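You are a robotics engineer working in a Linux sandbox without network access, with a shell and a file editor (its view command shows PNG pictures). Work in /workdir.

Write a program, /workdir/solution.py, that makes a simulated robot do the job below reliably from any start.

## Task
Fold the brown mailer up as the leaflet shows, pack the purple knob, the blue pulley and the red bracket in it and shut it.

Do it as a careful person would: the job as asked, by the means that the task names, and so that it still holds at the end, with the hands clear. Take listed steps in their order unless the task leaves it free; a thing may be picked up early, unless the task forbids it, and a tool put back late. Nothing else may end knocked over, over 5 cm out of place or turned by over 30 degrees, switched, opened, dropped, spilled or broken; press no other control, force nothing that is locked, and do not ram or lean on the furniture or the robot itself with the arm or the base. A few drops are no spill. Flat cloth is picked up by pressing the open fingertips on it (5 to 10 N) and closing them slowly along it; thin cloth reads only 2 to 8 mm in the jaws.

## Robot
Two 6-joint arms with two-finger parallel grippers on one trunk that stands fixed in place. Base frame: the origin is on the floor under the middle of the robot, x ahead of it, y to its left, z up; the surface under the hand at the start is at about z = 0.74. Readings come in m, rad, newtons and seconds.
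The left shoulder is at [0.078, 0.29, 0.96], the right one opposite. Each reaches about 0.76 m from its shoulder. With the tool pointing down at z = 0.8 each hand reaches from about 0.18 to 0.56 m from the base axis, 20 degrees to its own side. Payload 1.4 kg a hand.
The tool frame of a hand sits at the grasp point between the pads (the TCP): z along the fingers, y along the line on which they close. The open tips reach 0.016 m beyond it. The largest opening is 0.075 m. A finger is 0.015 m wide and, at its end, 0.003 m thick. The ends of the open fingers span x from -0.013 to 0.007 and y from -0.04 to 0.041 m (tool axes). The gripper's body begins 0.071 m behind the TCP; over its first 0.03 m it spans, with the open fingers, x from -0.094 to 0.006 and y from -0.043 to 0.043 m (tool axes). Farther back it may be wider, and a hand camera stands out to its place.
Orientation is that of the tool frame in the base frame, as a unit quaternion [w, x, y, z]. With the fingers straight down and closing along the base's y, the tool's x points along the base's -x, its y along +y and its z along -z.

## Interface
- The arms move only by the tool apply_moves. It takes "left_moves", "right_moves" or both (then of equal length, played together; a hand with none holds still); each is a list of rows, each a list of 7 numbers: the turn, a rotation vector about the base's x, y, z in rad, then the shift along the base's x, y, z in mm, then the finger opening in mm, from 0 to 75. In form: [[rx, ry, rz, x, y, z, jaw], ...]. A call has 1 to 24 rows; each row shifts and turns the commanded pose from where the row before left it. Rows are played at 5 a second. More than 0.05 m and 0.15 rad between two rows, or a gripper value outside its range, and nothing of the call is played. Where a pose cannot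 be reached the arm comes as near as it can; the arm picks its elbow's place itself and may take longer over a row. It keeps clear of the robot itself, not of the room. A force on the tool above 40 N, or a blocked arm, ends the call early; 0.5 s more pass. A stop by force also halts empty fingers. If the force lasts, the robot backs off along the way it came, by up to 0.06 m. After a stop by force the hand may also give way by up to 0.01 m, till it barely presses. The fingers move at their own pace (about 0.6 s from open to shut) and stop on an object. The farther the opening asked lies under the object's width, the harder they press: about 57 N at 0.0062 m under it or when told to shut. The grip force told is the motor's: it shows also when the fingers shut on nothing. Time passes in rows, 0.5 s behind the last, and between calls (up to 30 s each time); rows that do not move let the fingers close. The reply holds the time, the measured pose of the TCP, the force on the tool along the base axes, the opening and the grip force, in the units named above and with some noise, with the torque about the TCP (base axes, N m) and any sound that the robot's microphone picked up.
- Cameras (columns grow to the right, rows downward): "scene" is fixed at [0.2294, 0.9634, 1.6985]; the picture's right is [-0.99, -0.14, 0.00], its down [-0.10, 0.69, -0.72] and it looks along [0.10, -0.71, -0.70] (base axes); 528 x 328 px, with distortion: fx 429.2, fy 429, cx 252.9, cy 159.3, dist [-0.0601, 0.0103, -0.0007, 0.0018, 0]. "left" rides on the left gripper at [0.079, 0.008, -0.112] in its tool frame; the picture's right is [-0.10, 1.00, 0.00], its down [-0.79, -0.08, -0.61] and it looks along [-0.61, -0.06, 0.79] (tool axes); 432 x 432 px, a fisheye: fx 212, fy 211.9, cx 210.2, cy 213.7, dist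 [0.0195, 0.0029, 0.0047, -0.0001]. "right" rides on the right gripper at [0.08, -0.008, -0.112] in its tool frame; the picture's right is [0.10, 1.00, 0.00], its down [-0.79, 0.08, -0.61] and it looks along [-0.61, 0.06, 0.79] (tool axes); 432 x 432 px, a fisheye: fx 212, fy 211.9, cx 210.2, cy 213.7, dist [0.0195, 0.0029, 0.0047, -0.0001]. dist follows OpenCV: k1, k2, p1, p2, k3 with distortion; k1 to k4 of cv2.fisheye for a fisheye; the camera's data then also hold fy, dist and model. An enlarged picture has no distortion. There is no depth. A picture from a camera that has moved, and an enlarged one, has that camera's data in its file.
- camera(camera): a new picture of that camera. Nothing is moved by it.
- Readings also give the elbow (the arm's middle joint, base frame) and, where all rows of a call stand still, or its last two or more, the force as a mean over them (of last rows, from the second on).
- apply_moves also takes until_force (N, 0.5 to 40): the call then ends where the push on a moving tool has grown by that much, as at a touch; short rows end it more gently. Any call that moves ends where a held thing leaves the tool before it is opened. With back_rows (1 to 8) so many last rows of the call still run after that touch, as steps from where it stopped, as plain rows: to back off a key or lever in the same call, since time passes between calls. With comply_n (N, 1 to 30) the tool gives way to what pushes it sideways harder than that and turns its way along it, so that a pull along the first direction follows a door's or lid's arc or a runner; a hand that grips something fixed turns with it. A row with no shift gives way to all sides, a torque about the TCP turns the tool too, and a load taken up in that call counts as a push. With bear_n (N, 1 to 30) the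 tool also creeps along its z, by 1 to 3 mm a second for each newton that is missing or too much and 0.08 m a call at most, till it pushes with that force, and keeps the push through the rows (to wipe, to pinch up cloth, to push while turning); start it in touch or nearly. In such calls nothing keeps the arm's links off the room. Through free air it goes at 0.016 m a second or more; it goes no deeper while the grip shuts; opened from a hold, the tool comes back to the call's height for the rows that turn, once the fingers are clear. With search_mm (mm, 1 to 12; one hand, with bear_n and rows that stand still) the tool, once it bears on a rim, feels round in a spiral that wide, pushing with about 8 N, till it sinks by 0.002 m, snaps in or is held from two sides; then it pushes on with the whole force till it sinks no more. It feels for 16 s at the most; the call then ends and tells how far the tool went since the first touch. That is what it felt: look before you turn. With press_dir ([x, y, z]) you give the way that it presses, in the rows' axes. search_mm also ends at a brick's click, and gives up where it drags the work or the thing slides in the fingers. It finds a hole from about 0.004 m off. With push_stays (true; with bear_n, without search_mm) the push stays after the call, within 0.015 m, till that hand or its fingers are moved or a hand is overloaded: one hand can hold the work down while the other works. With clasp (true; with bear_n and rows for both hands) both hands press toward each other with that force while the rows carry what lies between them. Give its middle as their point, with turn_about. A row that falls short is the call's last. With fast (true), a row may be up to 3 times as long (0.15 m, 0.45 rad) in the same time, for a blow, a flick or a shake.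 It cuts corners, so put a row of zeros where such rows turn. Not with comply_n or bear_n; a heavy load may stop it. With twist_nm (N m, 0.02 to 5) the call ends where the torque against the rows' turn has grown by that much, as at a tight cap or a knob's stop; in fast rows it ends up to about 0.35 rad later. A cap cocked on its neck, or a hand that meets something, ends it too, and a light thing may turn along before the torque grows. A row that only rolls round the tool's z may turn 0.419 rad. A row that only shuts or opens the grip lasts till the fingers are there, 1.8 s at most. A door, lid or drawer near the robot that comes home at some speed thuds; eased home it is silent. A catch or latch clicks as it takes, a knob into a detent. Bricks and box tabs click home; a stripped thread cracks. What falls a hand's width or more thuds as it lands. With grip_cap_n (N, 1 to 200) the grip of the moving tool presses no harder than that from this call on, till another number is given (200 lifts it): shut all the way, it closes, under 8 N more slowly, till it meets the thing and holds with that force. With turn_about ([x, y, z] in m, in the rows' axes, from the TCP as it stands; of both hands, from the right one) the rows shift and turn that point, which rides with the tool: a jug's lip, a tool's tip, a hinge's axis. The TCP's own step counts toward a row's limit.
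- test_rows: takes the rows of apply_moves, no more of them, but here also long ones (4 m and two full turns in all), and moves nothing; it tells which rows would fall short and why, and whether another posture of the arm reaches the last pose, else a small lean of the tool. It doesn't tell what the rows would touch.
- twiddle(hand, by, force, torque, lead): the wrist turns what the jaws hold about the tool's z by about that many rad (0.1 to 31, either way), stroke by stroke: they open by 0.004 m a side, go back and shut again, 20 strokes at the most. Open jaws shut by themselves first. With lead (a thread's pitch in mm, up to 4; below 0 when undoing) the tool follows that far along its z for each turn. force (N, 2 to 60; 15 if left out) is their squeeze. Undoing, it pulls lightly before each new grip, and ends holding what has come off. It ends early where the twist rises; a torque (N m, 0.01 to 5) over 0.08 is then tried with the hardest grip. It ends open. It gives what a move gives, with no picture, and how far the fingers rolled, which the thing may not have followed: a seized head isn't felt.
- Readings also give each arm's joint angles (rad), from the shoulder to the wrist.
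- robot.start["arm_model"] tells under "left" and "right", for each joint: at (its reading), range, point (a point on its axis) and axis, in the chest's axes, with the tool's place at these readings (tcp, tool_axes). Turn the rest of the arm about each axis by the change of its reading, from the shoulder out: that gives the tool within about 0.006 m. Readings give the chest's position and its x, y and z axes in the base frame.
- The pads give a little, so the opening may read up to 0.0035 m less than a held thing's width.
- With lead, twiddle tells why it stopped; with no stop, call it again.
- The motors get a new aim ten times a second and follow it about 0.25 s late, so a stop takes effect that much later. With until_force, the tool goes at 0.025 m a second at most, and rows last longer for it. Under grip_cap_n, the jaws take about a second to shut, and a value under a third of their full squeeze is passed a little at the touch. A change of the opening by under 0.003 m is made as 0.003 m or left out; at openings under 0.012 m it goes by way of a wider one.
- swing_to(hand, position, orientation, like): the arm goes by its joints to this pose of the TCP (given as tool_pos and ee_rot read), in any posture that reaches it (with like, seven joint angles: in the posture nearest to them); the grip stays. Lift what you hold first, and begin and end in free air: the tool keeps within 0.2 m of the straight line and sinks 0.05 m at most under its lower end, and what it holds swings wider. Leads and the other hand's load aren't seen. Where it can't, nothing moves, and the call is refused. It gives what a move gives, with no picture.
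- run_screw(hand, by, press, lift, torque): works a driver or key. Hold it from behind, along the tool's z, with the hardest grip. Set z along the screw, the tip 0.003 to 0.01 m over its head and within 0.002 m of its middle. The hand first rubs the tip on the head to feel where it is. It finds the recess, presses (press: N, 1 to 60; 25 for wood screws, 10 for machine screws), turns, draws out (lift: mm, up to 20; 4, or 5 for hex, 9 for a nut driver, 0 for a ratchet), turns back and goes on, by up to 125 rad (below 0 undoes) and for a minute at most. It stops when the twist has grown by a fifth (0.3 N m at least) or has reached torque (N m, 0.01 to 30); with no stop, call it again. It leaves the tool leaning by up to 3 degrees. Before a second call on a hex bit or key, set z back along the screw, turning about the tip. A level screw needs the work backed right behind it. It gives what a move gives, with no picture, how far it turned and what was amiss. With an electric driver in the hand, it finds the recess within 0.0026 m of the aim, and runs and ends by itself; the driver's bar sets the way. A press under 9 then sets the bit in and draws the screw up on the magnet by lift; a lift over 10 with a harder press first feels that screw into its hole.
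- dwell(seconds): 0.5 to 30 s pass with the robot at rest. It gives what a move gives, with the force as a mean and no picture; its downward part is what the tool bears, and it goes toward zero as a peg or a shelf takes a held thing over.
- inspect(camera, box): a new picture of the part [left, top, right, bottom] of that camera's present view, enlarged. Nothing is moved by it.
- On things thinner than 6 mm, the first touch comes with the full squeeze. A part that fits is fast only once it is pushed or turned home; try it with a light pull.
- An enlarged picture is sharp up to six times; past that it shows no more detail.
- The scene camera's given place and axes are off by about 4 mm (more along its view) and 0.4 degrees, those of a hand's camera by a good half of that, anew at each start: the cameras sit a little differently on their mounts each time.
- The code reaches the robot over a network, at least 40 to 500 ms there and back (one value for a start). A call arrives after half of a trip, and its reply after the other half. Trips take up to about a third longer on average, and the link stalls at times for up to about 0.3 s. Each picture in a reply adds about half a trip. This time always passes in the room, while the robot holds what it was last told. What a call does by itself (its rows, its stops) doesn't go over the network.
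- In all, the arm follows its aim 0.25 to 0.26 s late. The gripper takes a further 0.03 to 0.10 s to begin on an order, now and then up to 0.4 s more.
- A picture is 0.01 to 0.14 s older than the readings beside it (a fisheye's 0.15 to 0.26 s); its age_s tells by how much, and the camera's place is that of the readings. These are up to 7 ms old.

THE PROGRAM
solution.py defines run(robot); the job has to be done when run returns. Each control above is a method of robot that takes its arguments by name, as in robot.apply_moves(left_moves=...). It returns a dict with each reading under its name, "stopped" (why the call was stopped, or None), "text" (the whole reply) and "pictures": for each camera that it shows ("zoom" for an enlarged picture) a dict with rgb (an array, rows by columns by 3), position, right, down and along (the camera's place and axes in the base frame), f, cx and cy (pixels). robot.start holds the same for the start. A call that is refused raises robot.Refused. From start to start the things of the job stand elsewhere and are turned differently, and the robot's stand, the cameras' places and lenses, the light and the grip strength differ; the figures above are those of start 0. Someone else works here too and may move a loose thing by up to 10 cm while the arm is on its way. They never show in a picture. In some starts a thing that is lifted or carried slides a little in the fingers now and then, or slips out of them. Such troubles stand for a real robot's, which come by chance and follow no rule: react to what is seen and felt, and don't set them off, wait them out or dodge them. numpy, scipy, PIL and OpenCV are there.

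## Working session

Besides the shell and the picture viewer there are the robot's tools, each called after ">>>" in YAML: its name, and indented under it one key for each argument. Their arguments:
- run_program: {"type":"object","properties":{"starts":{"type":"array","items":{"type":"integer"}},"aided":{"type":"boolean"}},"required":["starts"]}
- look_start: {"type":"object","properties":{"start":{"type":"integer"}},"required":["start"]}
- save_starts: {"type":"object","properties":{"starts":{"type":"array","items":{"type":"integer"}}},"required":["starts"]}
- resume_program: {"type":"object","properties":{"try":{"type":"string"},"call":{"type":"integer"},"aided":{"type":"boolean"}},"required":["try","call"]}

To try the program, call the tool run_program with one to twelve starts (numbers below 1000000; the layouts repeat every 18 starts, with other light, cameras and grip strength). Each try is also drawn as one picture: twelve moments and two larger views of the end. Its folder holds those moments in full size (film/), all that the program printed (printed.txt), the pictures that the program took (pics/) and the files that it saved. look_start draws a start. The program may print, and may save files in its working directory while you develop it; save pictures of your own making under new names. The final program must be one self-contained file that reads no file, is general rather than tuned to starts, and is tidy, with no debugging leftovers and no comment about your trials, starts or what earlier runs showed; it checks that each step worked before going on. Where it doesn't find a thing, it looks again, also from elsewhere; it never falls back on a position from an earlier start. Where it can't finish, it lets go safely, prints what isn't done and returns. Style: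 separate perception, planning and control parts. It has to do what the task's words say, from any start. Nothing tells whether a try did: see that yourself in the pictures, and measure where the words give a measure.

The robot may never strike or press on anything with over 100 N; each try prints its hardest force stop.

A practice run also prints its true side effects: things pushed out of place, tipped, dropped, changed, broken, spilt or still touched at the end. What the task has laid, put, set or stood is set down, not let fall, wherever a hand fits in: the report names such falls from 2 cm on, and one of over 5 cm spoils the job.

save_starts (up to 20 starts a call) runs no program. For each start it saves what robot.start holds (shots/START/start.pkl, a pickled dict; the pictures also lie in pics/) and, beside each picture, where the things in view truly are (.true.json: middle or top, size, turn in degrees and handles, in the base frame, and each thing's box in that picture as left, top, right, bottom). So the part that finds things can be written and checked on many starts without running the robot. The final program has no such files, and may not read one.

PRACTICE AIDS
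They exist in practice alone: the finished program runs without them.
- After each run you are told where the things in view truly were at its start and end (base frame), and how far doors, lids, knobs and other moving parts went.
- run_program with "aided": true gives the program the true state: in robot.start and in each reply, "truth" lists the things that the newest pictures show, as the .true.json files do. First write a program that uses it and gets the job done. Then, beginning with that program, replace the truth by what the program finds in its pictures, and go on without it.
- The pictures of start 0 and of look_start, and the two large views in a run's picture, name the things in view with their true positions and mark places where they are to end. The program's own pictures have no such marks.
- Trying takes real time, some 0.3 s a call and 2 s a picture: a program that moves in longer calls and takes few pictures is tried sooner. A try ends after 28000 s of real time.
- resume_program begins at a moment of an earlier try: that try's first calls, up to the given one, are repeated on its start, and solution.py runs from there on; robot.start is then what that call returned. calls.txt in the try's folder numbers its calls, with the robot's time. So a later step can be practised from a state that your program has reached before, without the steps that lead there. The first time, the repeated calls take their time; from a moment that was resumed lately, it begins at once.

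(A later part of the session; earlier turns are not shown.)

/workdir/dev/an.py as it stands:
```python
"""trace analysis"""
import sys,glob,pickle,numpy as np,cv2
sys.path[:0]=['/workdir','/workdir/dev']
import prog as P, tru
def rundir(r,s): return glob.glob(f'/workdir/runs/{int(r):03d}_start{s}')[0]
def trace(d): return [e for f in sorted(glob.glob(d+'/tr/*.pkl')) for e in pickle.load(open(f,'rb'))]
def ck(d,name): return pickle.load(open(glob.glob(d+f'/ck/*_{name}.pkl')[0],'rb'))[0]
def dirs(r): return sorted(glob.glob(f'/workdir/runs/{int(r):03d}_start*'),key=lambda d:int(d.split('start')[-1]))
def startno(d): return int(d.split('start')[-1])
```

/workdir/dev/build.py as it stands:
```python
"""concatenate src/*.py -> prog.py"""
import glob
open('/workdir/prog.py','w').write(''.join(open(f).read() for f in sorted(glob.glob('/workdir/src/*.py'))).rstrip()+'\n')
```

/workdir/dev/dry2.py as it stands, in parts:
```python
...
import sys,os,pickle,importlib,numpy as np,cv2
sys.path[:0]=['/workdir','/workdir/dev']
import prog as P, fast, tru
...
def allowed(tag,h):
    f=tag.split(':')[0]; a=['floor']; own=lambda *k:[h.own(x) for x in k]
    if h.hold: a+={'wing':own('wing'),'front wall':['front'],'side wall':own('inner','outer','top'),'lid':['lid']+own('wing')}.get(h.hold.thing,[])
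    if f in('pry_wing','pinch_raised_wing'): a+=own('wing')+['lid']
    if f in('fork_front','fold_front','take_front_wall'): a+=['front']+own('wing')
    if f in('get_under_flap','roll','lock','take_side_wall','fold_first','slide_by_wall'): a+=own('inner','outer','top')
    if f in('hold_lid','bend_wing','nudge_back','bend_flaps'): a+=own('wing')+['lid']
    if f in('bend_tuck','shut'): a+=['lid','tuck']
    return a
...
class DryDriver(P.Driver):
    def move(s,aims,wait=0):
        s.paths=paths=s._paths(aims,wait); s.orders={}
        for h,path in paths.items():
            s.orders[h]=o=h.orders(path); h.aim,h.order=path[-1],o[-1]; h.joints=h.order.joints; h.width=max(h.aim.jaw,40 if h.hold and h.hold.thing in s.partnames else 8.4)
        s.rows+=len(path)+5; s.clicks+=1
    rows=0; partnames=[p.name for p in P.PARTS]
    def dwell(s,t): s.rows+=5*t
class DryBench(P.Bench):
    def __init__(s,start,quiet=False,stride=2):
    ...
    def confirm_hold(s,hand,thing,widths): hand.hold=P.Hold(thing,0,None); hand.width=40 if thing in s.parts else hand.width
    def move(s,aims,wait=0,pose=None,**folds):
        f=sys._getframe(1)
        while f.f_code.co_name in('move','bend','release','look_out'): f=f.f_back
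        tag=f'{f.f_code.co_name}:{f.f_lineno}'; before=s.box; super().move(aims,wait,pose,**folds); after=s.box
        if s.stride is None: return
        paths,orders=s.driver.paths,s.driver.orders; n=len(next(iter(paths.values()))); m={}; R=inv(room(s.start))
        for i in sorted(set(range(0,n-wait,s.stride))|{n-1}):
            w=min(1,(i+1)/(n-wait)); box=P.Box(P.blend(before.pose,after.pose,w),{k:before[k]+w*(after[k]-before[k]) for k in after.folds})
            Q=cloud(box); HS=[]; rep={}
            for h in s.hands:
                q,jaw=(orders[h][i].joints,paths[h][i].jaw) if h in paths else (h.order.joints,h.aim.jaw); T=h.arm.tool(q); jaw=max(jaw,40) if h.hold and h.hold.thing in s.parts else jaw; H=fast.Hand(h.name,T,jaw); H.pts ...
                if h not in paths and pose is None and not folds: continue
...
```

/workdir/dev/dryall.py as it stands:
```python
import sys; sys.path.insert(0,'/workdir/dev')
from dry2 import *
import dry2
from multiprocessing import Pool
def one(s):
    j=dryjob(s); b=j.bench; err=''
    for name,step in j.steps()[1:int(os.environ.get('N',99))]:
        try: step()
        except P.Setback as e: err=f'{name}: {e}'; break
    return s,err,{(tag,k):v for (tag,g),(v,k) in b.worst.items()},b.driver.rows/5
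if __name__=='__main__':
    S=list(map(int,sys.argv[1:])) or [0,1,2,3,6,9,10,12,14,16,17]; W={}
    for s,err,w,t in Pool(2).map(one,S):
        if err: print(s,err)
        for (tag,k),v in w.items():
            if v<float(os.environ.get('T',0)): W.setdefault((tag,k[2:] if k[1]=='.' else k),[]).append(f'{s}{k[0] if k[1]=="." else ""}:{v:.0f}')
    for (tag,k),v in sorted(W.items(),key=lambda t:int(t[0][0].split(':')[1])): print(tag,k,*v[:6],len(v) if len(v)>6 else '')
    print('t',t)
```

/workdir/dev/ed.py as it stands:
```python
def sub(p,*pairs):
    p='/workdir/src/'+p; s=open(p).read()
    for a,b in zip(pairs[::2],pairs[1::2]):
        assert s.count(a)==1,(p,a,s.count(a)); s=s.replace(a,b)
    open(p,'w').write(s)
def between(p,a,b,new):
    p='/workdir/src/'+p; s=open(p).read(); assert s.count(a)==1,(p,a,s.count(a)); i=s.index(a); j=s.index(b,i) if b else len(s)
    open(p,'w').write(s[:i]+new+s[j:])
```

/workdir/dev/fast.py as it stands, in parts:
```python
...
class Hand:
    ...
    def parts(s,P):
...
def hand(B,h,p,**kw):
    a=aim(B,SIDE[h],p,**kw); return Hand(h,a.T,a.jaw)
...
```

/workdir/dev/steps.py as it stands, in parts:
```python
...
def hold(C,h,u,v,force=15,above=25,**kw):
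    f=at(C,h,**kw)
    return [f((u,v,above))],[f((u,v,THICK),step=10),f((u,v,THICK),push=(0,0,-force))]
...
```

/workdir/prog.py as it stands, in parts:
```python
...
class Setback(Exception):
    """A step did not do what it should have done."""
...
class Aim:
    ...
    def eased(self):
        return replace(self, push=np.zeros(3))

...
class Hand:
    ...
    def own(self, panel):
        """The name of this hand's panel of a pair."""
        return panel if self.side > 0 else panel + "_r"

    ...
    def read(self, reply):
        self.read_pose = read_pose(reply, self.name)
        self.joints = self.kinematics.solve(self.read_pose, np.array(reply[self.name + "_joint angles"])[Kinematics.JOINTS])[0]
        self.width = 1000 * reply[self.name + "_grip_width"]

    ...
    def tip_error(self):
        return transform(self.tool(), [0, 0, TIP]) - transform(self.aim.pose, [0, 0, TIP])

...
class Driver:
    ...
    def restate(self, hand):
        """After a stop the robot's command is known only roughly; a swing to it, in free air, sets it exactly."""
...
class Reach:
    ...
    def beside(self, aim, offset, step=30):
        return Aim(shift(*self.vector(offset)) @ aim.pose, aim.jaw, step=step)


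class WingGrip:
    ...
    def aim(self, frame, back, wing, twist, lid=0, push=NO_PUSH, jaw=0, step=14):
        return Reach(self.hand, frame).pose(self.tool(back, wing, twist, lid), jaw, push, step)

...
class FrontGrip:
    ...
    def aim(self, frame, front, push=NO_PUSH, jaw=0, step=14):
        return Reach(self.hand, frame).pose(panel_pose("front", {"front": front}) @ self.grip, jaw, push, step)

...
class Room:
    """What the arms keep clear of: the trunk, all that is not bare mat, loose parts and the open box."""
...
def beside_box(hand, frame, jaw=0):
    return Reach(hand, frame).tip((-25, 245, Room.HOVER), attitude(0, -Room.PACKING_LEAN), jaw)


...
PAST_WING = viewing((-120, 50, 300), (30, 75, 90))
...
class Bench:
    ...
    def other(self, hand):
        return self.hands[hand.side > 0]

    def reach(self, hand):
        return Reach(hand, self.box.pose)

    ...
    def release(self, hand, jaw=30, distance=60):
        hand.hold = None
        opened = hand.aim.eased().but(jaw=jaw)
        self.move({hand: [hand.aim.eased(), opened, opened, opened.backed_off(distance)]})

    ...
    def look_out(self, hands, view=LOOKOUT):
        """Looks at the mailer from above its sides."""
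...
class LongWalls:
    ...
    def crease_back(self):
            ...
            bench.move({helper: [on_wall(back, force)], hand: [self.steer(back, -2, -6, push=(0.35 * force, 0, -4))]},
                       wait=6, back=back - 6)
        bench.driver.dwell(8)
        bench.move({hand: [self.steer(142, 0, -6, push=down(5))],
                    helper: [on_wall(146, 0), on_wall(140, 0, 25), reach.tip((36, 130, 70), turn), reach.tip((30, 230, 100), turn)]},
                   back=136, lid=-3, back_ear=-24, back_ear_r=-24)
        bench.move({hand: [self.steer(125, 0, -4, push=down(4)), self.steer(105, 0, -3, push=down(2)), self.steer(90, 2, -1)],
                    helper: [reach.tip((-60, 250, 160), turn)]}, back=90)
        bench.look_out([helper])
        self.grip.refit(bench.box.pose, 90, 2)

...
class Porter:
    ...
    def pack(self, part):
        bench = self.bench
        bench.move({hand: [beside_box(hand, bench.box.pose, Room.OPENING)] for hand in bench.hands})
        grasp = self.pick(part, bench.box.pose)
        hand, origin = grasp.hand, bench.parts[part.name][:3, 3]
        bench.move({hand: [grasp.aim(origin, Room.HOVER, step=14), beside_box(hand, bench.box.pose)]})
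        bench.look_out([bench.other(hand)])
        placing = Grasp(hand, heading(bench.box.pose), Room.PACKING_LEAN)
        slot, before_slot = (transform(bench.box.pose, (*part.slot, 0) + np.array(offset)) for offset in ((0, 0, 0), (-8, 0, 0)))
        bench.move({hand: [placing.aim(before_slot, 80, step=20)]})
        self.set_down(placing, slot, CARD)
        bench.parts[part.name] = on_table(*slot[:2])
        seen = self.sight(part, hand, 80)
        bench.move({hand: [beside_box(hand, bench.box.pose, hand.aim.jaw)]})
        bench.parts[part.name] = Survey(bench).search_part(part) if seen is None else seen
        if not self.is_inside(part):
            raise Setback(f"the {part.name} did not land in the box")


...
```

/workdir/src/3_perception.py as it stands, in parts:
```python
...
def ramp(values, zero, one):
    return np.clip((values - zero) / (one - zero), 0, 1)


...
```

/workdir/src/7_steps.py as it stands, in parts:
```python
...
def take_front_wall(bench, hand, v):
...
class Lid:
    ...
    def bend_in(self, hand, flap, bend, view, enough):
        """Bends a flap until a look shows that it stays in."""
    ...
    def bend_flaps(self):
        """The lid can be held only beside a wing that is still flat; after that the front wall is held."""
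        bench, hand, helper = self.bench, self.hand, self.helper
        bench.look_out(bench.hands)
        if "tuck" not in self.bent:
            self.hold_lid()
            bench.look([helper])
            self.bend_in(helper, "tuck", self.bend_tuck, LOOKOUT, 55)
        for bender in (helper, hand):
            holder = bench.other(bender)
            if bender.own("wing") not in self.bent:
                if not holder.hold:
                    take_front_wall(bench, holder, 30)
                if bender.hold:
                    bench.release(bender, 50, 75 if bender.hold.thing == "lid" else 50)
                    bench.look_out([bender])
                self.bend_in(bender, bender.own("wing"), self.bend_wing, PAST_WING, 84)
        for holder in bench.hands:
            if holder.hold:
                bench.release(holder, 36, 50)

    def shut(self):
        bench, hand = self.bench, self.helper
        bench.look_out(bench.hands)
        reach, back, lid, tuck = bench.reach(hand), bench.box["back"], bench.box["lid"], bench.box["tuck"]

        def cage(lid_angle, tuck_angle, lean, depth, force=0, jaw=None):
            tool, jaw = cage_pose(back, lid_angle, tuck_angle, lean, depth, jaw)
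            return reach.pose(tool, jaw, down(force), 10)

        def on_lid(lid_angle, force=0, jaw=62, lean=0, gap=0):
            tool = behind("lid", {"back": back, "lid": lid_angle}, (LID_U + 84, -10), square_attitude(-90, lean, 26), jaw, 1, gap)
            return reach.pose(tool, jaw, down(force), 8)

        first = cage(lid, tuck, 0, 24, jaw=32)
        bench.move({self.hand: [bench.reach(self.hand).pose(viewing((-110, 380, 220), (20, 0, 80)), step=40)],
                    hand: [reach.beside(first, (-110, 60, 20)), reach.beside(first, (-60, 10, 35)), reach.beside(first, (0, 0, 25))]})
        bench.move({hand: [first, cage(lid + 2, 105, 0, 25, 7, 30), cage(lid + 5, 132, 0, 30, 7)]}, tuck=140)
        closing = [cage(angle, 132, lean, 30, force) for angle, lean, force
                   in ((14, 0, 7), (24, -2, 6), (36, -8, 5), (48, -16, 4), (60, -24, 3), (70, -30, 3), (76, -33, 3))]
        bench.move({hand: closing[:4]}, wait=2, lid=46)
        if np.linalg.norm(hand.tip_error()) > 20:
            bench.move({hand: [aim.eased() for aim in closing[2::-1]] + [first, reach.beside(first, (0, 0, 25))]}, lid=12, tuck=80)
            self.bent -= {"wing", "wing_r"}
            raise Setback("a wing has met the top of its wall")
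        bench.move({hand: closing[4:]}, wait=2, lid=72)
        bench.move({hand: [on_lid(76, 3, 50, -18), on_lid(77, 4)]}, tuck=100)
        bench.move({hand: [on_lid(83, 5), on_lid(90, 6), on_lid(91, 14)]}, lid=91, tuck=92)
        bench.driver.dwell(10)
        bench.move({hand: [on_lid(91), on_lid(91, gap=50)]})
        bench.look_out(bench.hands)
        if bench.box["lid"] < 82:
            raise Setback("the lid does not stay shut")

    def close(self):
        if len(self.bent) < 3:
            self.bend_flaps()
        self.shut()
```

```bash
cd /workdir; python3 dev/pt.py 65 9 520 620 L,w,wR,T | cut -c1-170 | head -30
```

```text
521 952s bend_in:1993 T(385,36,-9) d[-2,9,0,0,0,0] F89 B90 L-1 T76/72 w83 wR78/83 o90 oR90 t81 tR81 i98 iR98 fe90 feR90 be90 beR90 |L e-1,2,0 r0 w60.1 |R e6,-3,-1 r2 w2.2
523 955s bend_flaps:2014 T(384,36,-9) d[-2,9,0,0,0,0] L-1 T76/72 w83 wR78/83 |R e0,-4,-3 r1 w36.4
   # 523 STEP bending the lid's flaps True
523 955s bending the lid's flaps T(384,36,-9) d[-2,9,0,0,0,0] L-1 T76/72 w83 wR78/83
525 958s shut:2018 T(384,36,-9) d[-2,9,0,0,0,0] L-1 T76/72 w83 wR78/83 |L e-1,1,0 r0 w60.1 |R e2,2,0 r1 w36.4
527 958s LOOK shut:2018 T(384,36,-9) d[-2,11,0,0,0,0] L-1 T76 w83 wR78/83 fit 466 0.89
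529 963s shut:2030 T(384,36,-9) d[-2,11,0,0,0,0] L-1 T76 w83 wR78/83 |L e-3,0,0 r2 w0.0 |R e2,-1,-4 r2 w33.1
531 966s shut:2032 T(386,33,-9) d[0,9,0,0,0,0] L11/-2 T151/140 w83 wR78/83 |R e4,8,5 r3 w24.8
533 971s shut:2033 T(372,42,-8) d[-15,15,0,0,0,1] L46/72 T148/140 w88/81 wR88/83 tR88/81 iR91/98 |R e16,3,21 r5 w33.5
535 973s shut:2036 T(370,44,-9) d[-18,16,0,0,0,0] L28/72 T118/100 w88/81 wR88/83 |R e38,5,19 r9 w62.6
537 976s shut:2037 T(368,45,-9) d[-20,18,0,0,0,0] L43/91 T134/92 w88/81 wR88/83 |R e41,6,19 r11 w62.6
   # 540 apply_moves stop stopped in row 6 (right hand): the held thing left the tool; the commanded pose is now the measured one heard None 
542 991s shut:2039 T(324,41,-9) d[-63,7,0,0,0,0] L22/91 T117/92 w88/81 wR88/83 |R e3,-2,1 r1 w61.9
544 994s shut:2040 T(326,4,-14) d[-55,-30,0,0,0,-5] L22/91 T87/92 w88/81 wR88/83 |L e0,-1,-2 r0 w0.0 |R e4,3,2 r1 w61.6
548 996s LOOK shut:2040 T(326,4,-14) d[-3,10,0,0,0,0] L22 T87 w88/81 wR88/82 tR88/81 iR91/98 fit 371 0.87
   # 548 SETBACK Setback('the lid does not stay shut')
550 1000s withdraw:1372 T(325,4,-14) d[-3,10,0,0,0,0] L22 T87 w88/81 wR88/82 |L e0,1,0 r0 w30.2 |R e2,0,3 r1 w73.4
552 1002s recover:2116 T(326,4,-14) d[-3,10,0,0,0,0] L22 T87 w88/81 wR88/82 |L e-2,-2,3 r0 w30.2 |R e-1,-1,1 r1 w73.4
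554 1002s LOOK recover:2116 T(326,4,-14) d[-3,12,0,0,0,0] L22 T87 w88/81 wR88/81 tR88/81 iR91/98 fit 419 0.89
556 1006s shut:2018 T(326,4,-14) d[-3,12,0,0,0,0] L22 T87 w88/81 wR88/81 |L e0,-1,1 r0 w30.2 |R e-2,-1,0 r0 w73.4
558 1006s LOOK shut:2018 T(326,4,-14) d[-3,12,0,0,0,0] L22 T87 w88/81 wR88/80 tR88/81 iR91/98 fit 394 0.90
560 1011s shut:2030 T(325,4,-14) d[-3,12,0,0,0,0] L22 T87 w88/81 wR88/80 |L e-1,0,-1 r3 w0.0 |R e1,-2,-1 r0 w31.7
562 1014s shut:2032 T(347,-6,-12) d[20,8,0,0,0,2] L52/22 T110/140 w88/81 wR88/80 |R e-10,-8,-15 r3 w26.3
564 1019s shut:2033 T(352,-8,-12) d[25,7,0,0,0,2] L81/72 T80/140 w89/81 wR89/80 |R e0,-7,-2 r2 w32.8
566 1022s shut:2036 T(344,-6,-13) d[18,7,0,0,0,1] L81/72 T78/100 w89/81 wR89/80 |R e5,-6,-5 r2 w62.3
568 1024s shut:2037 T(344,-6,-13) d[17,7,0,0,0,1] L87/91 T49/92 w89/81 wR89/80 |R e9,-8,5 r3 w61.9
571 1038s shut:2039 T(340,-2,-14) d[13,9,0,0,0,0] L61/91 T61/92 w89/81 wR89/80 |R e5,1,2 r1 w62.3
573 1041s shut:2040 T(340,-2,-14) d[12,9,0,0,0,0] L54/91 T61/92 w89/81 wR89/80 |L e1,-1,-1 r0 w0.0 |R e-1,0,1 r0 w61.9
575 1041s LOOK shut:2040 T(340,-2,-14) d[-3,12,0,0,0,0] L54 T61 w89/81 wR89/80 tR88/81 iR91/98 fit 393 0.88
   # 575 SETBACK Setback('the lid does not stay shut')
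```

```bash
cd /workdir; cat > /tmp/e2.py <<'E'
import sys; sys.path.insert(0,'/workdir/dev')
from ed import *
between('7_steps.py','        for bender in (helper, hand):','    def shut(self):','''        for bender in (helper, hand):
            holder = bench.other(bender)
            if bender.own("wing") not in self.bent:
                if not holder.hold:
                    take_front_wall(bench, holder, 30)
                self.bend_in(bender, bender.own("wing"), self.bend_wing, PAST_WING, 84)
                bench.release(holder, 50, 75 if holder.hold.thing == "lid" else 50)
                bench.look_out(bench.hands)

''')
between('7_steps.py','        bench.move({hand: [first, cage(lid + 2','        bench.move({hand: [on_lid(76, 3','''        bench.move({hand: [first, cage(lid + 2, 105, 0, 25, force(lid + 2), 30), cage(lid + 5, 132, 0, 30, force(lid + 5))]}, tuck=140)
        closing = [cage(angle, 132, lean, 30, force(angle)) for angle, lean
                   in ((14, 0), (24, -2), (36, -8), (48, -16), (60, -24), (70, -30), (76, -33)) if angle > min(lid + 5, 70)]
        bench.move({hand: closing}, wait=2, lid=72)
        if hand.tip_error()[2] > 12:
            bench.move({hand: [aim.eased() for aim in closing[::-1]] + [first, reach.beside(first, (0, 0, 25))]}, lid=20, tuck=85)
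            self.bent -= {"wing", "wing_r"}
            raise Setback("a wing has met the top of its wall")
''')
sub('7_steps.py','''        bench, hand = self.bench, self.helper
        bench.look_out(bench.hands)
        reach, back''','''        bench, hand = self.bench, self.helper
        reach, back''',
'''        first = cage(lid, tuck, 0, 24, jaw=32)
''','''        def force(lid_angle):
            """A crease that has been bent before yields lightly as far as it was bent."""
            return np.interp(lid_angle, [14, 60], [7, 3]) * (1 if lid < 8 else ramp(lid_angle, lid, 2.2 * lid))

        first = cage(lid, tuck, 0, 24, jaw=32)
''',
'''        if len(self.bent) < 3:
            self.bend_flaps()
        self.shut()
''','''        self.bend_flaps()
        self.shut()
''')
E
python3 /tmp/e2.py && python3 dev/build.py
python3 - <<'E'
s=open('/workdir/dev/dry2.py').read()
s=s.replace("def move(s,aims,wait=0):\n        s.paths","def move(s,aims,wait=0,grip=200):\n        s.paths")
s=s.replace("def move(s,aims,wait=0,pose=None,**folds):","def move(s,aims,wait=0,pose=None,grip=200,**folds):").replace("super().move(aims,wait,pose,**folds)","super().move(aims,wait,pose,grip,**folds)")
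s=s.replace("('get_under_flap','roll',","('lift_flap','seat_tabs','roll',")
s=s.replace("    def dwell(s,t): s.rows+=5*t","    def dwell(s,t): s.rows+=5*t\n    def restate(s,h): pass")
open('/workdir/dev/dry2.py','w').write(s)
E
T=3 python3 dev/dryall.py 2>&1 | cut -c1-150
```

```text
lift_flap:1745 gear 9r:1 10r:1 
lift_flap:1750 gear 9r:2 10r:-2 12r:2 
roll:1760 gear 9r:2 10r:2 
grip:1953 plat 16r:-4 
put_aside:1981 plat 16r:2 
pack:2000 hh.f- 0:2 6:2 9:2 10:1 14:2 16:2 
t 631.6
```

```bash
cd /workdir; sed -n 1997,2001p prog.py; python3 - <<'E'
import sys; sys.path.insert(0,'/workdir/dev')
from ed import *
sub('7_steps.py','''        bench.move({hand: [placing.aim(before_slot, 80, step=20)]})
''','''        bench.move({helper: [beside_box(helper, bench.box.pose, Room.OPENING)]})
        bench.move({hand: [placing.aim(before_slot, 80, step=20)]})
''','bench.look_out([bench.other(hand)])','bench.look_out([helper])',
'hand, origin = grasp.hand, bench.parts[part.name][:3, 3]','hand, helper, origin = grasp.hand, bench.other(grasp.hand), bench.parts[part.name][:3, 3]')
E
python3 dev/build.py; T=6 python3 dev/dryall.py 2>&1 | cut -c1-150
```

```text
        bench.look_out([bench.other(hand)])
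        placing = Grasp(hand, heading(bench.box.pose), Room.PACKING_LEAN)
        slot, before_slot = (transform(bench.box.pose, (*part.slot, 0) + np.array(offset)) for offset in ((0, 0, 0), (-8, 0, 0)))
        bench.move({hand: [placing.aim(before_slot, 80, step=20)]})
        self.set_down(placing, slot, CARD)
lift_flap:1745 f-/front_ear 0l:5 9l:5 12l:5 16l:5 17l:5 
lift_flap:1745 f+/front_ear_r 1r:5 2r:5 3r:5 6r:5 10r:5 14r:5 
lift_flap:1745 gear 9r:1 10r:1 
lift_flap:1746 gear 10r:3 
lift_flap:1750 gear 9r:2 10r:-2 12r:2 
roll:1760 gear 9r:2 10r:2 
slide_by_wall:1903 f+/front 0r:5 9r:5 12r:5 16r:5 17r:5 
slide_by_wall:1903 f-/front 1l:5 2l:5 3l:5 6l:5 10l:5 14l:5 
slide_by_wall:1908 f+/front_ear 0l:4 9l:4 12l:4 16l:4 
slide_by_wall:1908 f+/front_ear_r 1r:5 2r:6 
slide_by_wall:1908 f-/front_ear_r 3r:5 6r:4 10r:4 14r:4 
slide_by_wall:1908 f-/front_ear 17l:4 
grip:1953 gear 2r:4 9r:6 
grip:1953 plat 16r:-4 
set_down:1961 gear 2r:4 
set_down:1965 gear 2r:4 
put_aside:1981 plat 16r:2 
pack:2199 f-/inner 0l:5 9l:5 12l:5 16l:5 17l:5 
pack:2199 f+/outer 0l:5 9l:5 12l:5 16l:5 17l:5 
pack:2199 f-/outer_r 1r:5 2r:5 3r:5 6r:5 10r:5 14r:5 
pack:2199 f+/inner_r 1r:5 2r:5 3r:5 6r:5 10r:5 14r:5 
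t 637.2
```

```bash
cd /workdir; cat solution.py
```

```text
import sys; sys.path.insert(0,'/workdir/dev')
import har
def run(robot): har.go(robot,attempts=2)
```

>>> run_program:
  starts: [3,4,7,8,11,14,15,16,13,0,5,27]
  aided: true

```text
start 3: the program ran to its end; ended at 335 s after 198 calls; force stops 0; side effects: none; picture: runs/066_start3/film.png
truly, at the start (base frame, m): brown mailer middle [0.389, 0.052, 0.741], turned -107.0 degrees; purple knob middle [0.637, 0.262, 0.75], turned 110.0 degrees; brown mailer inside top [0.393, 0.051, 0.743], turned -107.0 degrees; blue pulley middle [0.462, -0.197, 0.75], turned -128.0 degrees; red bracket middle [0.375, -0.237, 0.75], turned -28.0 degrees; brown mailer front wall middle [0.303, 0.078, 0.741], turned to 0.0 degrees (shut 90.0, open 0.0); brown mailer right inner wall middle [0.334, -0.132, 0.741], turned to 0.0 degrees (shut 90.0, open 0.0); brown mailer right wall top middle [0.344, -0.101, 0.741], turned to 0.0 degrees (shut 90.0, open 0.0); brown mailer left front ear middle [0.339, 0.195, 0.741], turned to -0.0 degrees (shut 90.0, open 0.0); brown mailer right outer wall middle [0.353, -0.07, 0.741], turned to 0.0 degrees (shut 90.0, open 0.0); brown mailer right back ear middle [0.44, -0.091, 0.741], turned to 0.0 degrees (shut 90.0, open 0.0); brown mailer left outer wall middle [0.426, 0.174, 0.741], turned to 0.0 degrees (shut 90.0, open 0.0); brown mailer left wall top middle [0.435, 0.205, 0.741], turned to 0.0 degrees (shut 90.0, open 0.0); brown mailer right front ear middle [0.269, -0.04, 0.741], turned to -0.0 degrees (shut 90.0, open 0.0); brown mailer left inner wall middle [0.444, 0.236, 0.741], turned to 0.0 degrees (shut 90.0, open 0.0); brown mailer back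 wall middle [0.476, 0.026, 0.741], turned to -0.0 degrees (shut 90.0, open 0.0)
truly, at the end (base frame, m): brown mailer middle [0.451, 0.024, 0.741], turned -91.0 degrees; purple knob middle [0.637, 0.262, 0.75], turned 110.0 degrees; brown mailer inside top [0.455, 0.024, 0.743], turned -91.0 degrees; blue pulley middle [0.625, -0.202, 0.75], turned -107.0 degrees; red bracket middle [0.331, -0.346, 0.75], turned -34.0 degrees; brown mailer right lid wing middle [0.543, -0.086, 0.856], turned to -1.4 degrees (shut 90.0, open 0.0); brown mailer left lid wing middle [0.548, 0.13, 0.856], turned to 0.1 degrees (shut 90.0, open 0.0); brown mailer right front ear middle [0.392, -0.066, 0.78], turned to 96.7 degrees (shut 90.0, open 0.0); brown mailer left front ear middle [0.376, 0.149, 0.763], turned to -0.1 degrees (shut 90.0, open 0.0); brown mailer tuck flap middle [0.568, 0.022, 0.937], turned to 0.0 degrees (shut 90.0, open 0.0); brown mailer right back ear middle [0.492, -0.071, 0.776], turned to 90.9 degrees (shut 90.0, open 0.0); brown mailer lid middle [0.545, 0.022, 0.855], turned to -0.2 degrees (shut 90.0, open 0.0); brown mailer right wall top middle [0.447, -0.135, 0.748], turned to -1.6 degrees (shut 90.0, open 0.0); brown mailer right outer wall middle [0.448, -0.103, 0.745], turned to 6.5 degrees (shut 90.0, open 0.0); brown mailer right inner wall middle [0.447, -0.167, 0.75], turned to -1.4 degrees (shut 90.0, open 0.0); brown mailer left outer wall middle [0.454, 0.152, 0.742], turned to 0.4 degrees (shut 90.0, open 0.0)
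truly, parts that move: brown mailer front wall turns from 90 (shut) to 0 (open) degrees: 0 at the start, 0 to 89.9 on the way, 52.1 at the end; brown mailer right inner wall turns from 90 (shut) to 0 (open) degrees: 0 at the start, -1.4 to 7.8 on the way, -1.4 at the end; brown mailer right wall top turns from 90 (shut) to 0 (open) degrees: 0 at the start, -1.6 to 8.7 on the way, -1.6 at the end; brown mailer left front ear turns from 90 (shut) to 0 (open) degrees: -0 at the start, -0.1 to 0.4 on the way, -0.1 at the end; brown mailer right outer wall turns from 90 (shut) to 0 (open) degrees: 0 at the start, -0.4 to 27.2 on the way, 6.5 at the end; brown mailer right back ear turns from 90 (shut) to 0 (open) degrees: 0 at the start, -28.6 to 153.5 on the way, 90.9 at the end; brown mailer left outer wall turns from 90 (shut) to 0 (open) degrees: 0 at the start, 0 to 0.9 on the way, 0.4 at the end; brown mailer left wall top turns from 90 (shut) to 0 (open) degrees: 0 at the start, 0 to 0.1 on the way, 0.1 at the end
While folding the first side: the right flap stays flat
While folding the first side: the right flap stays flat
Not done: folding the first side; folding the second side; packing the parts; shutting the lid
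t 333.3 calls 198 cpu 16

start 4: the program ran to its end; ended at 94 s after 88 calls; force stops 0; side effects: none; picture: runs/066_start4/film.png
truly, at the start (base frame, m): brown mailer middle [0.32, -0.01, 0.741], turned -71.0 degrees; purple knob middle [0.521, 0.238, 0.75], turned -118.0 degrees; brown mailer inside top [0.324, -0.009, 0.743], turned -71.0 degrees; blue pulley middle [0.534, -0.234, 0.75], turned 15.0 degrees; red bracket middle [0.287, -0.295, 0.75], turned 56.0 degrees; brown mailer right inner wall middle [0.383, -0.191, 0.741], turned to 0.0 degrees (shut 90.0, open 0.0); brown mailer right wall top middle [0.373, -0.161, 0.741], turned to 0.0 degrees (shut 90.0, open 0.0); brown mailer right front ear middle [0.276, -0.155, 0.741], turned to -0.0 degrees (shut 90.0, open 0.0); brown mailer right outer wall middle [0.362, -0.13, 0.741], turned to 0.0 degrees (shut 90.0, open 0.0); brown mailer left outer wall middle [0.278, 0.11, 0.741], turned to 0.0 degrees (shut 90.0, open 0.0); crank middle [0.356, -0.36, 0.766], turned 90.0 degrees; brown mailer left wall top middle [0.267, 0.141, 0.741], turned to 0.0 degrees (shut 90.0, open 0.0); brown mailer left front ear middle [0.195, 0.076, 0.741], turned to -0.0 degrees (shut 90.0, open 0.0); spool pinion middle [0.426, -0.346, 0.774], turned -90.0 degrees; brown mailer left inner wall middle [0.257, 0.171, 0.741], turned to 0.0 degrees (shut 90.0, open 0.0); brown mailer right back ear middle [0.445, -0.096, 0.741], turned to 0.0 degrees (shut 90.0, open 0.0)
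truly, at the end (base frame, m): brown mailer middle [0.32, -0.01, 0.741], turned -71.0 degrees; purple knob middle [0.576, 0.229, 0.75], turned -118.0 degrees; brown mailer inside top [0.324, -0.009, 0.743], turned -71.0 degrees; blue pulley middle [0.576, -0.234, 0.75], turned 15.0 degrees; red bracket middle [0.278, -0.31, 0.75], turned 145.0 degrees; brown mailer right front ear middle [0.276, -0.155, 0.741], turned to -0.0 degrees (shut 90.0, open 0.0); brown mailer right outer wall middle [0.362, -0.13, 0.741], turned to 0.0 degrees (shut 90.0, open 0.0); brown mailer right wall top middle [0.373, -0.161, 0.741], turned to 0.0 degrees (shut 90.0, open 0.0); brown mailer left front ear middle [0.195, 0.076, 0.741], turned to -0.0 degrees (shut 90.0, open 0.0); brown mailer left outer wall middle [0.278, 0.11, 0.741], turned to 0.0 degrees (shut 90.0, open 0.0); brown mailer right inner wall middle [0.383, -0.191, 0.741], turned to 0.0 degrees (shut 90.0, open 0.0); brown mailer left wall top middle [0.267, 0.141, 0.741], turned to 0.0 degrees (shut 90.0, open 0.0); brown mailer left inner wall middle [0.257, 0.171, 0.741], turned to 0.0 degrees (shut 90.0, open 0.0); brown mailer front wall middle [0.235, -0.04, 0.741], turned to 0.0 degrees (shut 90.0, open 0.0); brown mailer right back ear middle [0.445, -0.096, 0.741], turned to 0.0 degrees (shut 90.0, open 0.0); brown mailer left back ear middle [0.364, 0.135, 0.741], turned to 0.0 degrees (shut 90.0, open 0.0)
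truly, parts that move: brown mailer right inner wall turns from 90 (shut) to 0 (open) degrees: 0 at the start, 0 to 0 on the way, 0 at the end; brown mailer right wall top turns from 90 (shut) to 0 (open) degrees: 0 at the start, 0 to 0 on the way, 0 at the end; brown mailer right front ear turns from 90 (shut) to 0 (open) degrees: -0 at the start, -0 to -0 on the way, -0 at the end; brown mailer right outer wall turns from 90 (shut) to 0 (open) degrees: 0 at the start, 0 to 0 on the way, 0 at the end; brown mailer left outer wall turns from 90 (shut) to 0 (open) degrees: 0 at the start, 0 to 0 on the way, 0 at the end; brown mailer left wall top turns from 90 (shut) to 0 (open) degrees: 0 at the start, 0 to 0 on the way, 0 at the end; brown mailer left front ear turns from 90 (shut) to 0 (open) degrees: -0 at the start, -0 to -0 on the way, -0 at the end; brown mailer left inner wall turns from 90 (shut) to 0 (open) degrees: 0 at the start, 0 to 0 on the way, 0 at the end
While folding the back wall: the mailer is not to be made out
While folding the back wall: the mailer is not to be made out
Not done: folding the back wall; folding the front wall; folding the first side; folding the second side; packing the parts; shutting the lid
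t 93.8 calls 88 cpu 7

start 7: the program ran to its end; ended at 288 s after 213 calls; force stops 0; side effects: none; picture: runs/066_start7/film.png
truly, at the start (base frame, m): brown mailer middle [0.306, -0.01, 0.741], turned -116.0 degrees; purple knob middle [0.511, 0.165, 0.75], turned 126.0 degrees; brown mailer inside top [0.31, -0.012, 0.743], turned -116.0 degrees; blue pulley middle [0.425, -0.283, 0.75], turned 157.0 degrees; red bracket middle [0.344, -0.264, 0.75], turned -168.0 degrees; brown mailer front wall middle [0.225, 0.03, 0.741], turned to 0.0 degrees (shut 90.0, open 0.0); spool pinion middle [0.426, -0.396, 0.774], turned -90.0 degrees; crank middle [0.356, -0.41, 0.766], turned 90.0 degrees; brown mailer left front ear middle [0.28, 0.139, 0.741], turned to -0.0 degrees (shut 90.0, open 0.0); brown mailer left outer wall middle [0.363, 0.104, 0.741], turned to 0.0 degrees (shut 90.0, open 0.0); brown mailer right lid wing middle [0.421, -0.187, 0.741], turned to 0.0 degrees (shut 90.0, open 0.0); brown mailer left wall top middle [0.377, 0.133, 0.741], turned to 0.0 degrees (shut 90.0, open 0.0); brown mailer right back ear middle [0.332, -0.159, 0.741], turned to 0.0 degrees (shut 90.0, open 0.0); brown mailer back wall middle [0.388, -0.05, 0.741], turned to -0.0 degrees (shut 90.0, open 0.0); crank gear middle [0.426, -0.466, 0.783], turned -90.0 degrees; brown mailer right front ear middle [0.172, -0.08, 0.741], turned to -0.0 degrees (shut 90.0, open 0.0)
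truly, at the end (base frame, m): brown mailer middle [0.448, -0.102, 0.742], turned -87.0 degrees; purple knob middle [0.586, 0.181, 0.75], turned 126.0 degrees; brown mailer inside top [0.452, -0.102, 0.743], turned -87.0 degrees; blue pulley middle [0.5, -0.341, 0.75], turned 155.0 degrees; red bracket middle [0.535, -0.432, 0.75], turned -176.0 degrees; brown mailer left lid wing middle [0.536, 0.011, 0.856], turned to 1.6 degrees (shut 90.0, open 0.0); brown mailer left front ear middle [0.386, -0.012, 0.78], turned to 91.5 degrees (shut 90.0, open 0.0); brown mailer right lid wing middle [0.549, -0.205, 0.856], turned to 0.1 degrees (shut 90.0, open 0.0); brown mailer right front ear middle [0.377, -0.229, 0.764], turned to -0.0 degrees (shut 90.0, open 0.0); brown mailer tuck flap middle [0.565, -0.096, 0.937], turned to 0.0 degrees (shut 90.0, open 0.0); brown mailer left back ear middle [0.486, -0.004, 0.776], turned to 87.6 degrees (shut 90.0, open 0.0); brown mailer lid middle [0.542, -0.097, 0.855], turned to 0.1 degrees (shut 90.0, open 0.0); brown mailer left wall top middle [0.439, 0.057, 0.746], turned to -1.3 degrees (shut 90.0, open 0.0); brown mailer left outer wall middle [0.441, 0.025, 0.744], turned to 4.4 degrees (shut 90.0, open 0.0); brown mailer left inner wall middle [0.437, 0.089, 0.747], turned to -1.0 degrees (shut 90.0, open 0.0); brown mailer right outer wall middle [0.456, -0.23, 0.742], turned to 1.0 degrees (shut 90.0, open 0.0)
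truly, parts that move: brown mailer front wall turns from 90 (shut) to 0 (open) degrees: 0 at the start, 0 to 90.1 on the way, 52.2 at the end; brown mailer left front ear turns from 90 (shut) to 0 (open) degrees: -0 at the start, -0 to 163.7 on the way, 91.5 at the end; brown mailer left outer wall turns from 90 (shut) to 0 (open) degrees: 0 at the start, 0 to 8.6 on the way, 4.4 at the end; brown mailer right lid wing turns from 90 (shut) to 0 (open) degrees: 0 at the start, 0 to 0.1 on the way, 0.1 at the end; brown mailer left wall top turns from 90 (shut) to 0 (open) degrees: 0 at the start, -1.3 to 1.9 on the way, -1.3 at the end; brown mailer right back ear turns from 90 (shut) to 0 (open) degrees: 0 at the start, -29 to 0.1 on the way, -9.8 at the end; brown mailer back wall turns from 90 (shut) to 0 (open) degrees: -0 at the start, -0 to 148.4 on the way, 74.1 at the end; brown mailer right front ear turns from 90 (shut) to 0 (open) degrees: -0 at the start, -0 to 0.1 on the way, -0 at the end
While folding the first side: the left flap stays flat
While folding the first side: the left flap stays flat
Not done: folding the first side; folding the second side; packing the parts; shutting the lid
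t 287.7 calls 213 cpu 17

start 8: the program ran to its end; ended at 518 s after 315 calls; force stops 0; side effects: none; picture: runs/066_start8/film.png
truly, at the start (base frame, m): brown mailer middle [0.262, -0.045, 0.741], turned -78.0 degrees; purple knob middle [0.536, 0.225, 0.75], turned -166.0 degrees; brown mailer inside top [0.266, -0.044, 0.743], turned -78.0 degrees; blue pulley middle [0.521, -0.147, 0.75], turned -118.0 degrees; red bracket middle [0.489, -0.226, 0.75], turned -36.0 degrees; brown mailer right inner wall middle [0.303, -0.232, 0.741], turned to 0.0 degrees (shut 90.0, open 0.0); brown mailer left back ear middle [0.323, 0.094, 0.741], turned to 0.0 degrees (shut 90.0, open 0.0); brown mailer right wall top middle [0.297, -0.201, 0.741], turned to 0.0 degrees (shut 90.0, open 0.0); brown mailer right outer wall middle [0.29, -0.17, 0.741], turned to 0.0 degrees (shut 90.0, open 0.0); brown mailer left lid wing middle [0.415, 0.1, 0.741], turned to 0.0 degrees (shut 90.0, open 0.0); brown mailer left outer wall middle [0.235, 0.08, 0.741], turned to 0.0 degrees (shut 90.0, open 0.0); crank middle [0.356, -0.36, 0.766], turned 90.0 degrees; brown mailer right back ear middle [0.376, -0.145, 0.741], turned to 0.0 degrees (shut 90.0, open 0.0); brown mailer left wall top middle [0.228, 0.111, 0.741], turned to 0.0 degrees (shut 90.0, open 0.0); brown mailer left inner wall middle [0.221, 0.142, 0.741], turned to 0.0 degrees (shut 90.0, open 0.0); spool pinion middle [0.426, -0.346, 0.774], turned -90.0 degrees
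truly, at the end (base frame, m): brown mailer middle [0.389, -0.072, 0.741], turned -90.0 degrees; purple knob middle [0.536, 0.225, 0.75], turned -166.0 degrees; brown mailer inside top [0.393, -0.072, 0.743], turned -90.0 degrees; blue pulley middle [0.575, -0.238, 0.75], turned -78.0 degrees; red bracket middle [0.537, -0.307, 0.75], turned 26.0 degrees; brown mailer tuck flap middle [0.449, -0.072, 0.945], turned to 0.0 degrees (shut 90.0, open 0.0); brown mailer left lid wing middle [0.449, 0.037, 0.861], turned to 0.1 degrees (shut 90.0, open 0.0); brown mailer right lid wing middle [0.449, -0.18, 0.861], turned to 1.6 degrees (shut 90.0, open 0.0); brown mailer left inner wall middle [0.388, 0.046, 0.813], turned to 66.4 degrees (shut 90.0, open 0.0); brown mailer right wall top middle [0.389, -0.167, 0.8], turned to 83.4 degrees (shut 90.0, open 0.0); brown mailer left wall top middle [0.388, 0.065, 0.789], turned to 18.0 degrees (shut 90.0, open 0.0); brown mailer lid middle [0.45, -0.072, 0.859], turned to 0.2 degrees (shut 90.0, open 0.0); brown mailer left front ear middle [0.354, 0.021, 0.769], turned to 94.3 degrees (shut 90.0, open 0.0); brown mailer right outer wall middle [0.389, -0.17, 0.771], turned to 89.6 degrees (shut 90.0, open 0.0); brown mailer right inner wall middle [0.389, -0.163, 0.772], turned to 95.8 degrees (shut 90.0, open 0.0); brown mailer left outer wall middle [0.388, 0.045, 0.764], turned to 50.3 degrees (shut 90.0, open 0.0)
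truly, parts that move: brown mailer right inner wall turns from 90 (shut) to 0 (open) degrees: 0 at the start, 0 to 108.7 on the way, 95.8 at the end; brown mailer left back ear turns from 90 (shut) to 0 (open) degrees: 0 at the start, -31 to 170.9 on the way, 91.8 at the end; brown mailer right wall top turns from 90 (shut) to 0 (open) degrees: 0 at the start, 0 to 98.4 on the way, 83.4 at the end; brown mailer right outer wall turns from 90 (shut) to 0 (open) degrees: 0 at the start, 0 to 90.4 on the way, 89.6 at the end; brown mailer left lid wing turns from 90 (shut) to 0 (open) degrees: 0 at the start, 0 to 0.1 on the way, 0.1 at the end; brown mailer left outer wall turns from 90 (shut) to 0 (open) degrees: 0 at the start, 0 to 90.4 on the way, 50.3 at the end; brown mailer right back ear turns from 90 (shut) to 0 (open) degrees: 0 at the start, -31 to 148.4 on the way, 89.5 at the end; brown mailer left wall top turns from 90 (shut) to 0 (open) degrees: 0 at the start, -1.5 to 99.1 on the way, 18 at the end
While folding the second side: the tabs of the left wall did not click
While folding the second side: the left inner wall did not go down: the jaws closed to 57.4 mm
Not done: folding the second side; packing the parts; shutting the lid
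t 516.7 calls 315 cpu 18

start 11: the program ran to its end; ended at 312 s after 210 calls; force stops 0; side effects: none; picture: runs/066_start11/film.png
truly, at the start (base frame, m): brown mailer middle [0.253, -0.044, 0.741], turned -98.0 degrees; purple knob middle [0.511, 0.213, 0.75], turned 32.0 degrees; brown mailer inside top [0.257, -0.045, 0.743], turned -98.0 degrees; blue pulley middle [0.536, -0.252, 0.75], turned -135.0 degrees; red bracket middle [0.425, -0.301, 0.75], turned -179.0 degrees; brown mailer left outer wall middle [0.272, 0.082, 0.741], turned to 0.0 degrees (shut 90.0, open 0.0); brown mailer left wall top middle [0.277, 0.114, 0.741], turned to 0.0 degrees (shut 90.0, open 0.0); brown mailer left inner wall middle [0.281, 0.146, 0.741], turned to 0.0 degrees (shut 90.0, open 0.0); bearing plate middle [0.27, -0.52, 0.744], turned -90.0 degrees; brown mailer left front ear middle [0.183, 0.09, 0.741], turned to -0.0 degrees (shut 90.0, open 0.0); brown mailer left back ear middle [0.359, 0.064, 0.741], turned to 0.0 degrees (shut 90.0, open 0.0); spacer tube middle [0.356, -0.5, 0.763], turned -90.0 degrees; spacer tube middle [0.356, -0.552, 0.763], turned -90.0 degrees; crank middle [0.356, -0.41, 0.766], turned 90.0 degrees; brown mailer front wall middle [0.164, -0.031, 0.741], turned to 0.0 degrees (shut 90.0, open 0.0); brown mailer back wall middle [0.343, -0.057, 0.741], turned to -0.0 degrees (shut 90.0, open 0.0)
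truly, at the end (base frame, m): brown mailer middle [0.457, -0.096, 0.741], turned -85.0 degrees; purple knob middle [0.567, 0.189, 0.75], turned -28.0 degrees; brown mailer inside top [0.461, -0.096, 0.743], turned -85.0 degrees; blue pulley middle [0.559, -0.329, 0.75], turned -135.0 degrees; red bracket middle [0.501, -0.41, 0.75], turned 124.0 degrees; brown mailer left lid wing middle [0.539, 0.02, 0.857], turned to 1.9 degrees (shut 90.0, open 0.0); brown mailer right lid wing middle [0.56, -0.195, 0.857], turned to 0.1 degrees (shut 90.0, open 0.0); brown mailer left front ear middle [0.392, -0.009, 0.78], turned to 95.1 degrees (shut 90.0, open 0.0); brown mailer right front ear middle [0.39, -0.225, 0.763], turned to -0.0 degrees (shut 90.0, open 0.0); brown mailer tuck flap middle [0.572, -0.085, 0.937], turned to 0.0 degrees (shut 90.0, open 0.0); brown mailer left back ear middle [0.49, 0.003, 0.776], turned to 88.3 degrees (shut 90.0, open 0.0); brown mailer lid middle [0.549, -0.087, 0.855], turned to 0.3 degrees (shut 90.0, open 0.0); brown mailer left wall top middle [0.442, 0.063, 0.747], turned to -1.5 degrees (shut 90.0, open 0.0); brown mailer left outer wall middle [0.445, 0.031, 0.744], turned to 5.4 degrees (shut 90.0, open 0.0); brown mailer left inner wall middle [0.439, 0.094, 0.749], turned to -1.1 degrees (shut 90.0, open 0.0); brown mailer right outer wall middle [0.469, -0.223, 0.742], turned to 0.4 degrees (shut 90.0, open 0.0)
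truly, parts that move: brown mailer left outer wall turns from 90 (shut) to 0 (open) degrees: 0 at the start, 0 to 10.3 on the way, 5.4 at the end; brown mailer left wall top turns from 90 (shut) to 0 (open) degrees: 0 at the start, -1.5 to 3 on the way, -1.5 at the end; brown mailer left inner wall turns from 90 (shut) to 0 (open) degrees: 0 at the start, -1.1 to 2.6 on the way, -1.1 at the end; brown mailer left front ear turns from 90 (shut) to 0 (open) degrees: -0 at the start, -0 to 168.4 on the way, 95.1 at the end; brown mailer left back ear turns from 90 (shut) to 0 (open) degrees: 0 at the start, -29.5 to 149.6 on the way, 88.3 at the end; brown mailer front wall turns from 90 (shut) to 0 (open) degrees: 0 at the start, 0 to 90.1 on the way, 52.2 at the end; brown mailer back wall turns from 90 (shut) to 0 (open) degrees: -0 at the start, -0 to 148.5 on the way, 74.5 at the end; brown mailer right back ear turns from 90 (shut) to 0 (open) degrees: 0 at the start, -29.5 to 0 on the way, -10 at the end
While folding the first side: the left flap stays flat
While folding the first side: the left flap stays flat
Not done: folding the first side; folding the second side; packing the parts; shutting the lid
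t 311.4 calls 210 cpu 16

start 14: the program ran to its end; ended at 847 s after 467 calls; force stops 0; side effects: none; picture: runs/066_start14/film.png
truly, at the start (base frame, m): brown mailer middle [0.327, 0.101, 0.741], turned -98.0 degrees; purple knob middle [0.488, 0.296, 0.75], turned -76.0 degrees; brown mailer inside top [0.331, 0.101, 0.743], turned -98.0 degrees; blue pulley middle [0.379, -0.214, 0.75], turned 84.0 degrees; red bracket middle [0.459, -0.208, 0.75], turned 30.0 degrees; brown mailer left outer wall middle [0.345, 0.228, 0.741], turned to 0.0 degrees (shut 90.0, open 0.0); brown mailer left wall top middle [0.35, 0.26, 0.741], turned to 0.0 degrees (shut 90.0, open 0.0); brown mailer left back ear middle [0.433, 0.209, 0.741], turned to 0.0 degrees (shut 90.0, open 0.0); brown mailer left front ear middle [0.256, 0.235, 0.741], turned to -0.0 degrees (shut 90.0, open 0.0); brown mailer left inner wall middle [0.354, 0.291, 0.741], turned to 0.0 degrees (shut 90.0, open 0.0); brown mailer back wall middle [0.416, 0.088, 0.741], turned to -0.0 degrees (shut 90.0, open 0.0); brown mailer front wall middle [0.237, 0.115, 0.741], turned to 0.0 degrees (shut 90.0, open 0.0); brown mailer right inner wall middle [0.299, -0.088, 0.741], turned to 0.0 degrees (shut 90.0, open 0.0); brown mailer right wall top middle [0.303, -0.057, 0.741], turned to 0.0 degrees (shut 90.0, open 0.0); brown mailer left lid wing middle [0.521, 0.182, 0.741], turned to 0.0 degrees (shut 90.0, open 0.0); brown mailer right outer wall middle [0.308, -0.025, 0.741], turned to 0.0 degrees (shut 90.0, open 0.0)
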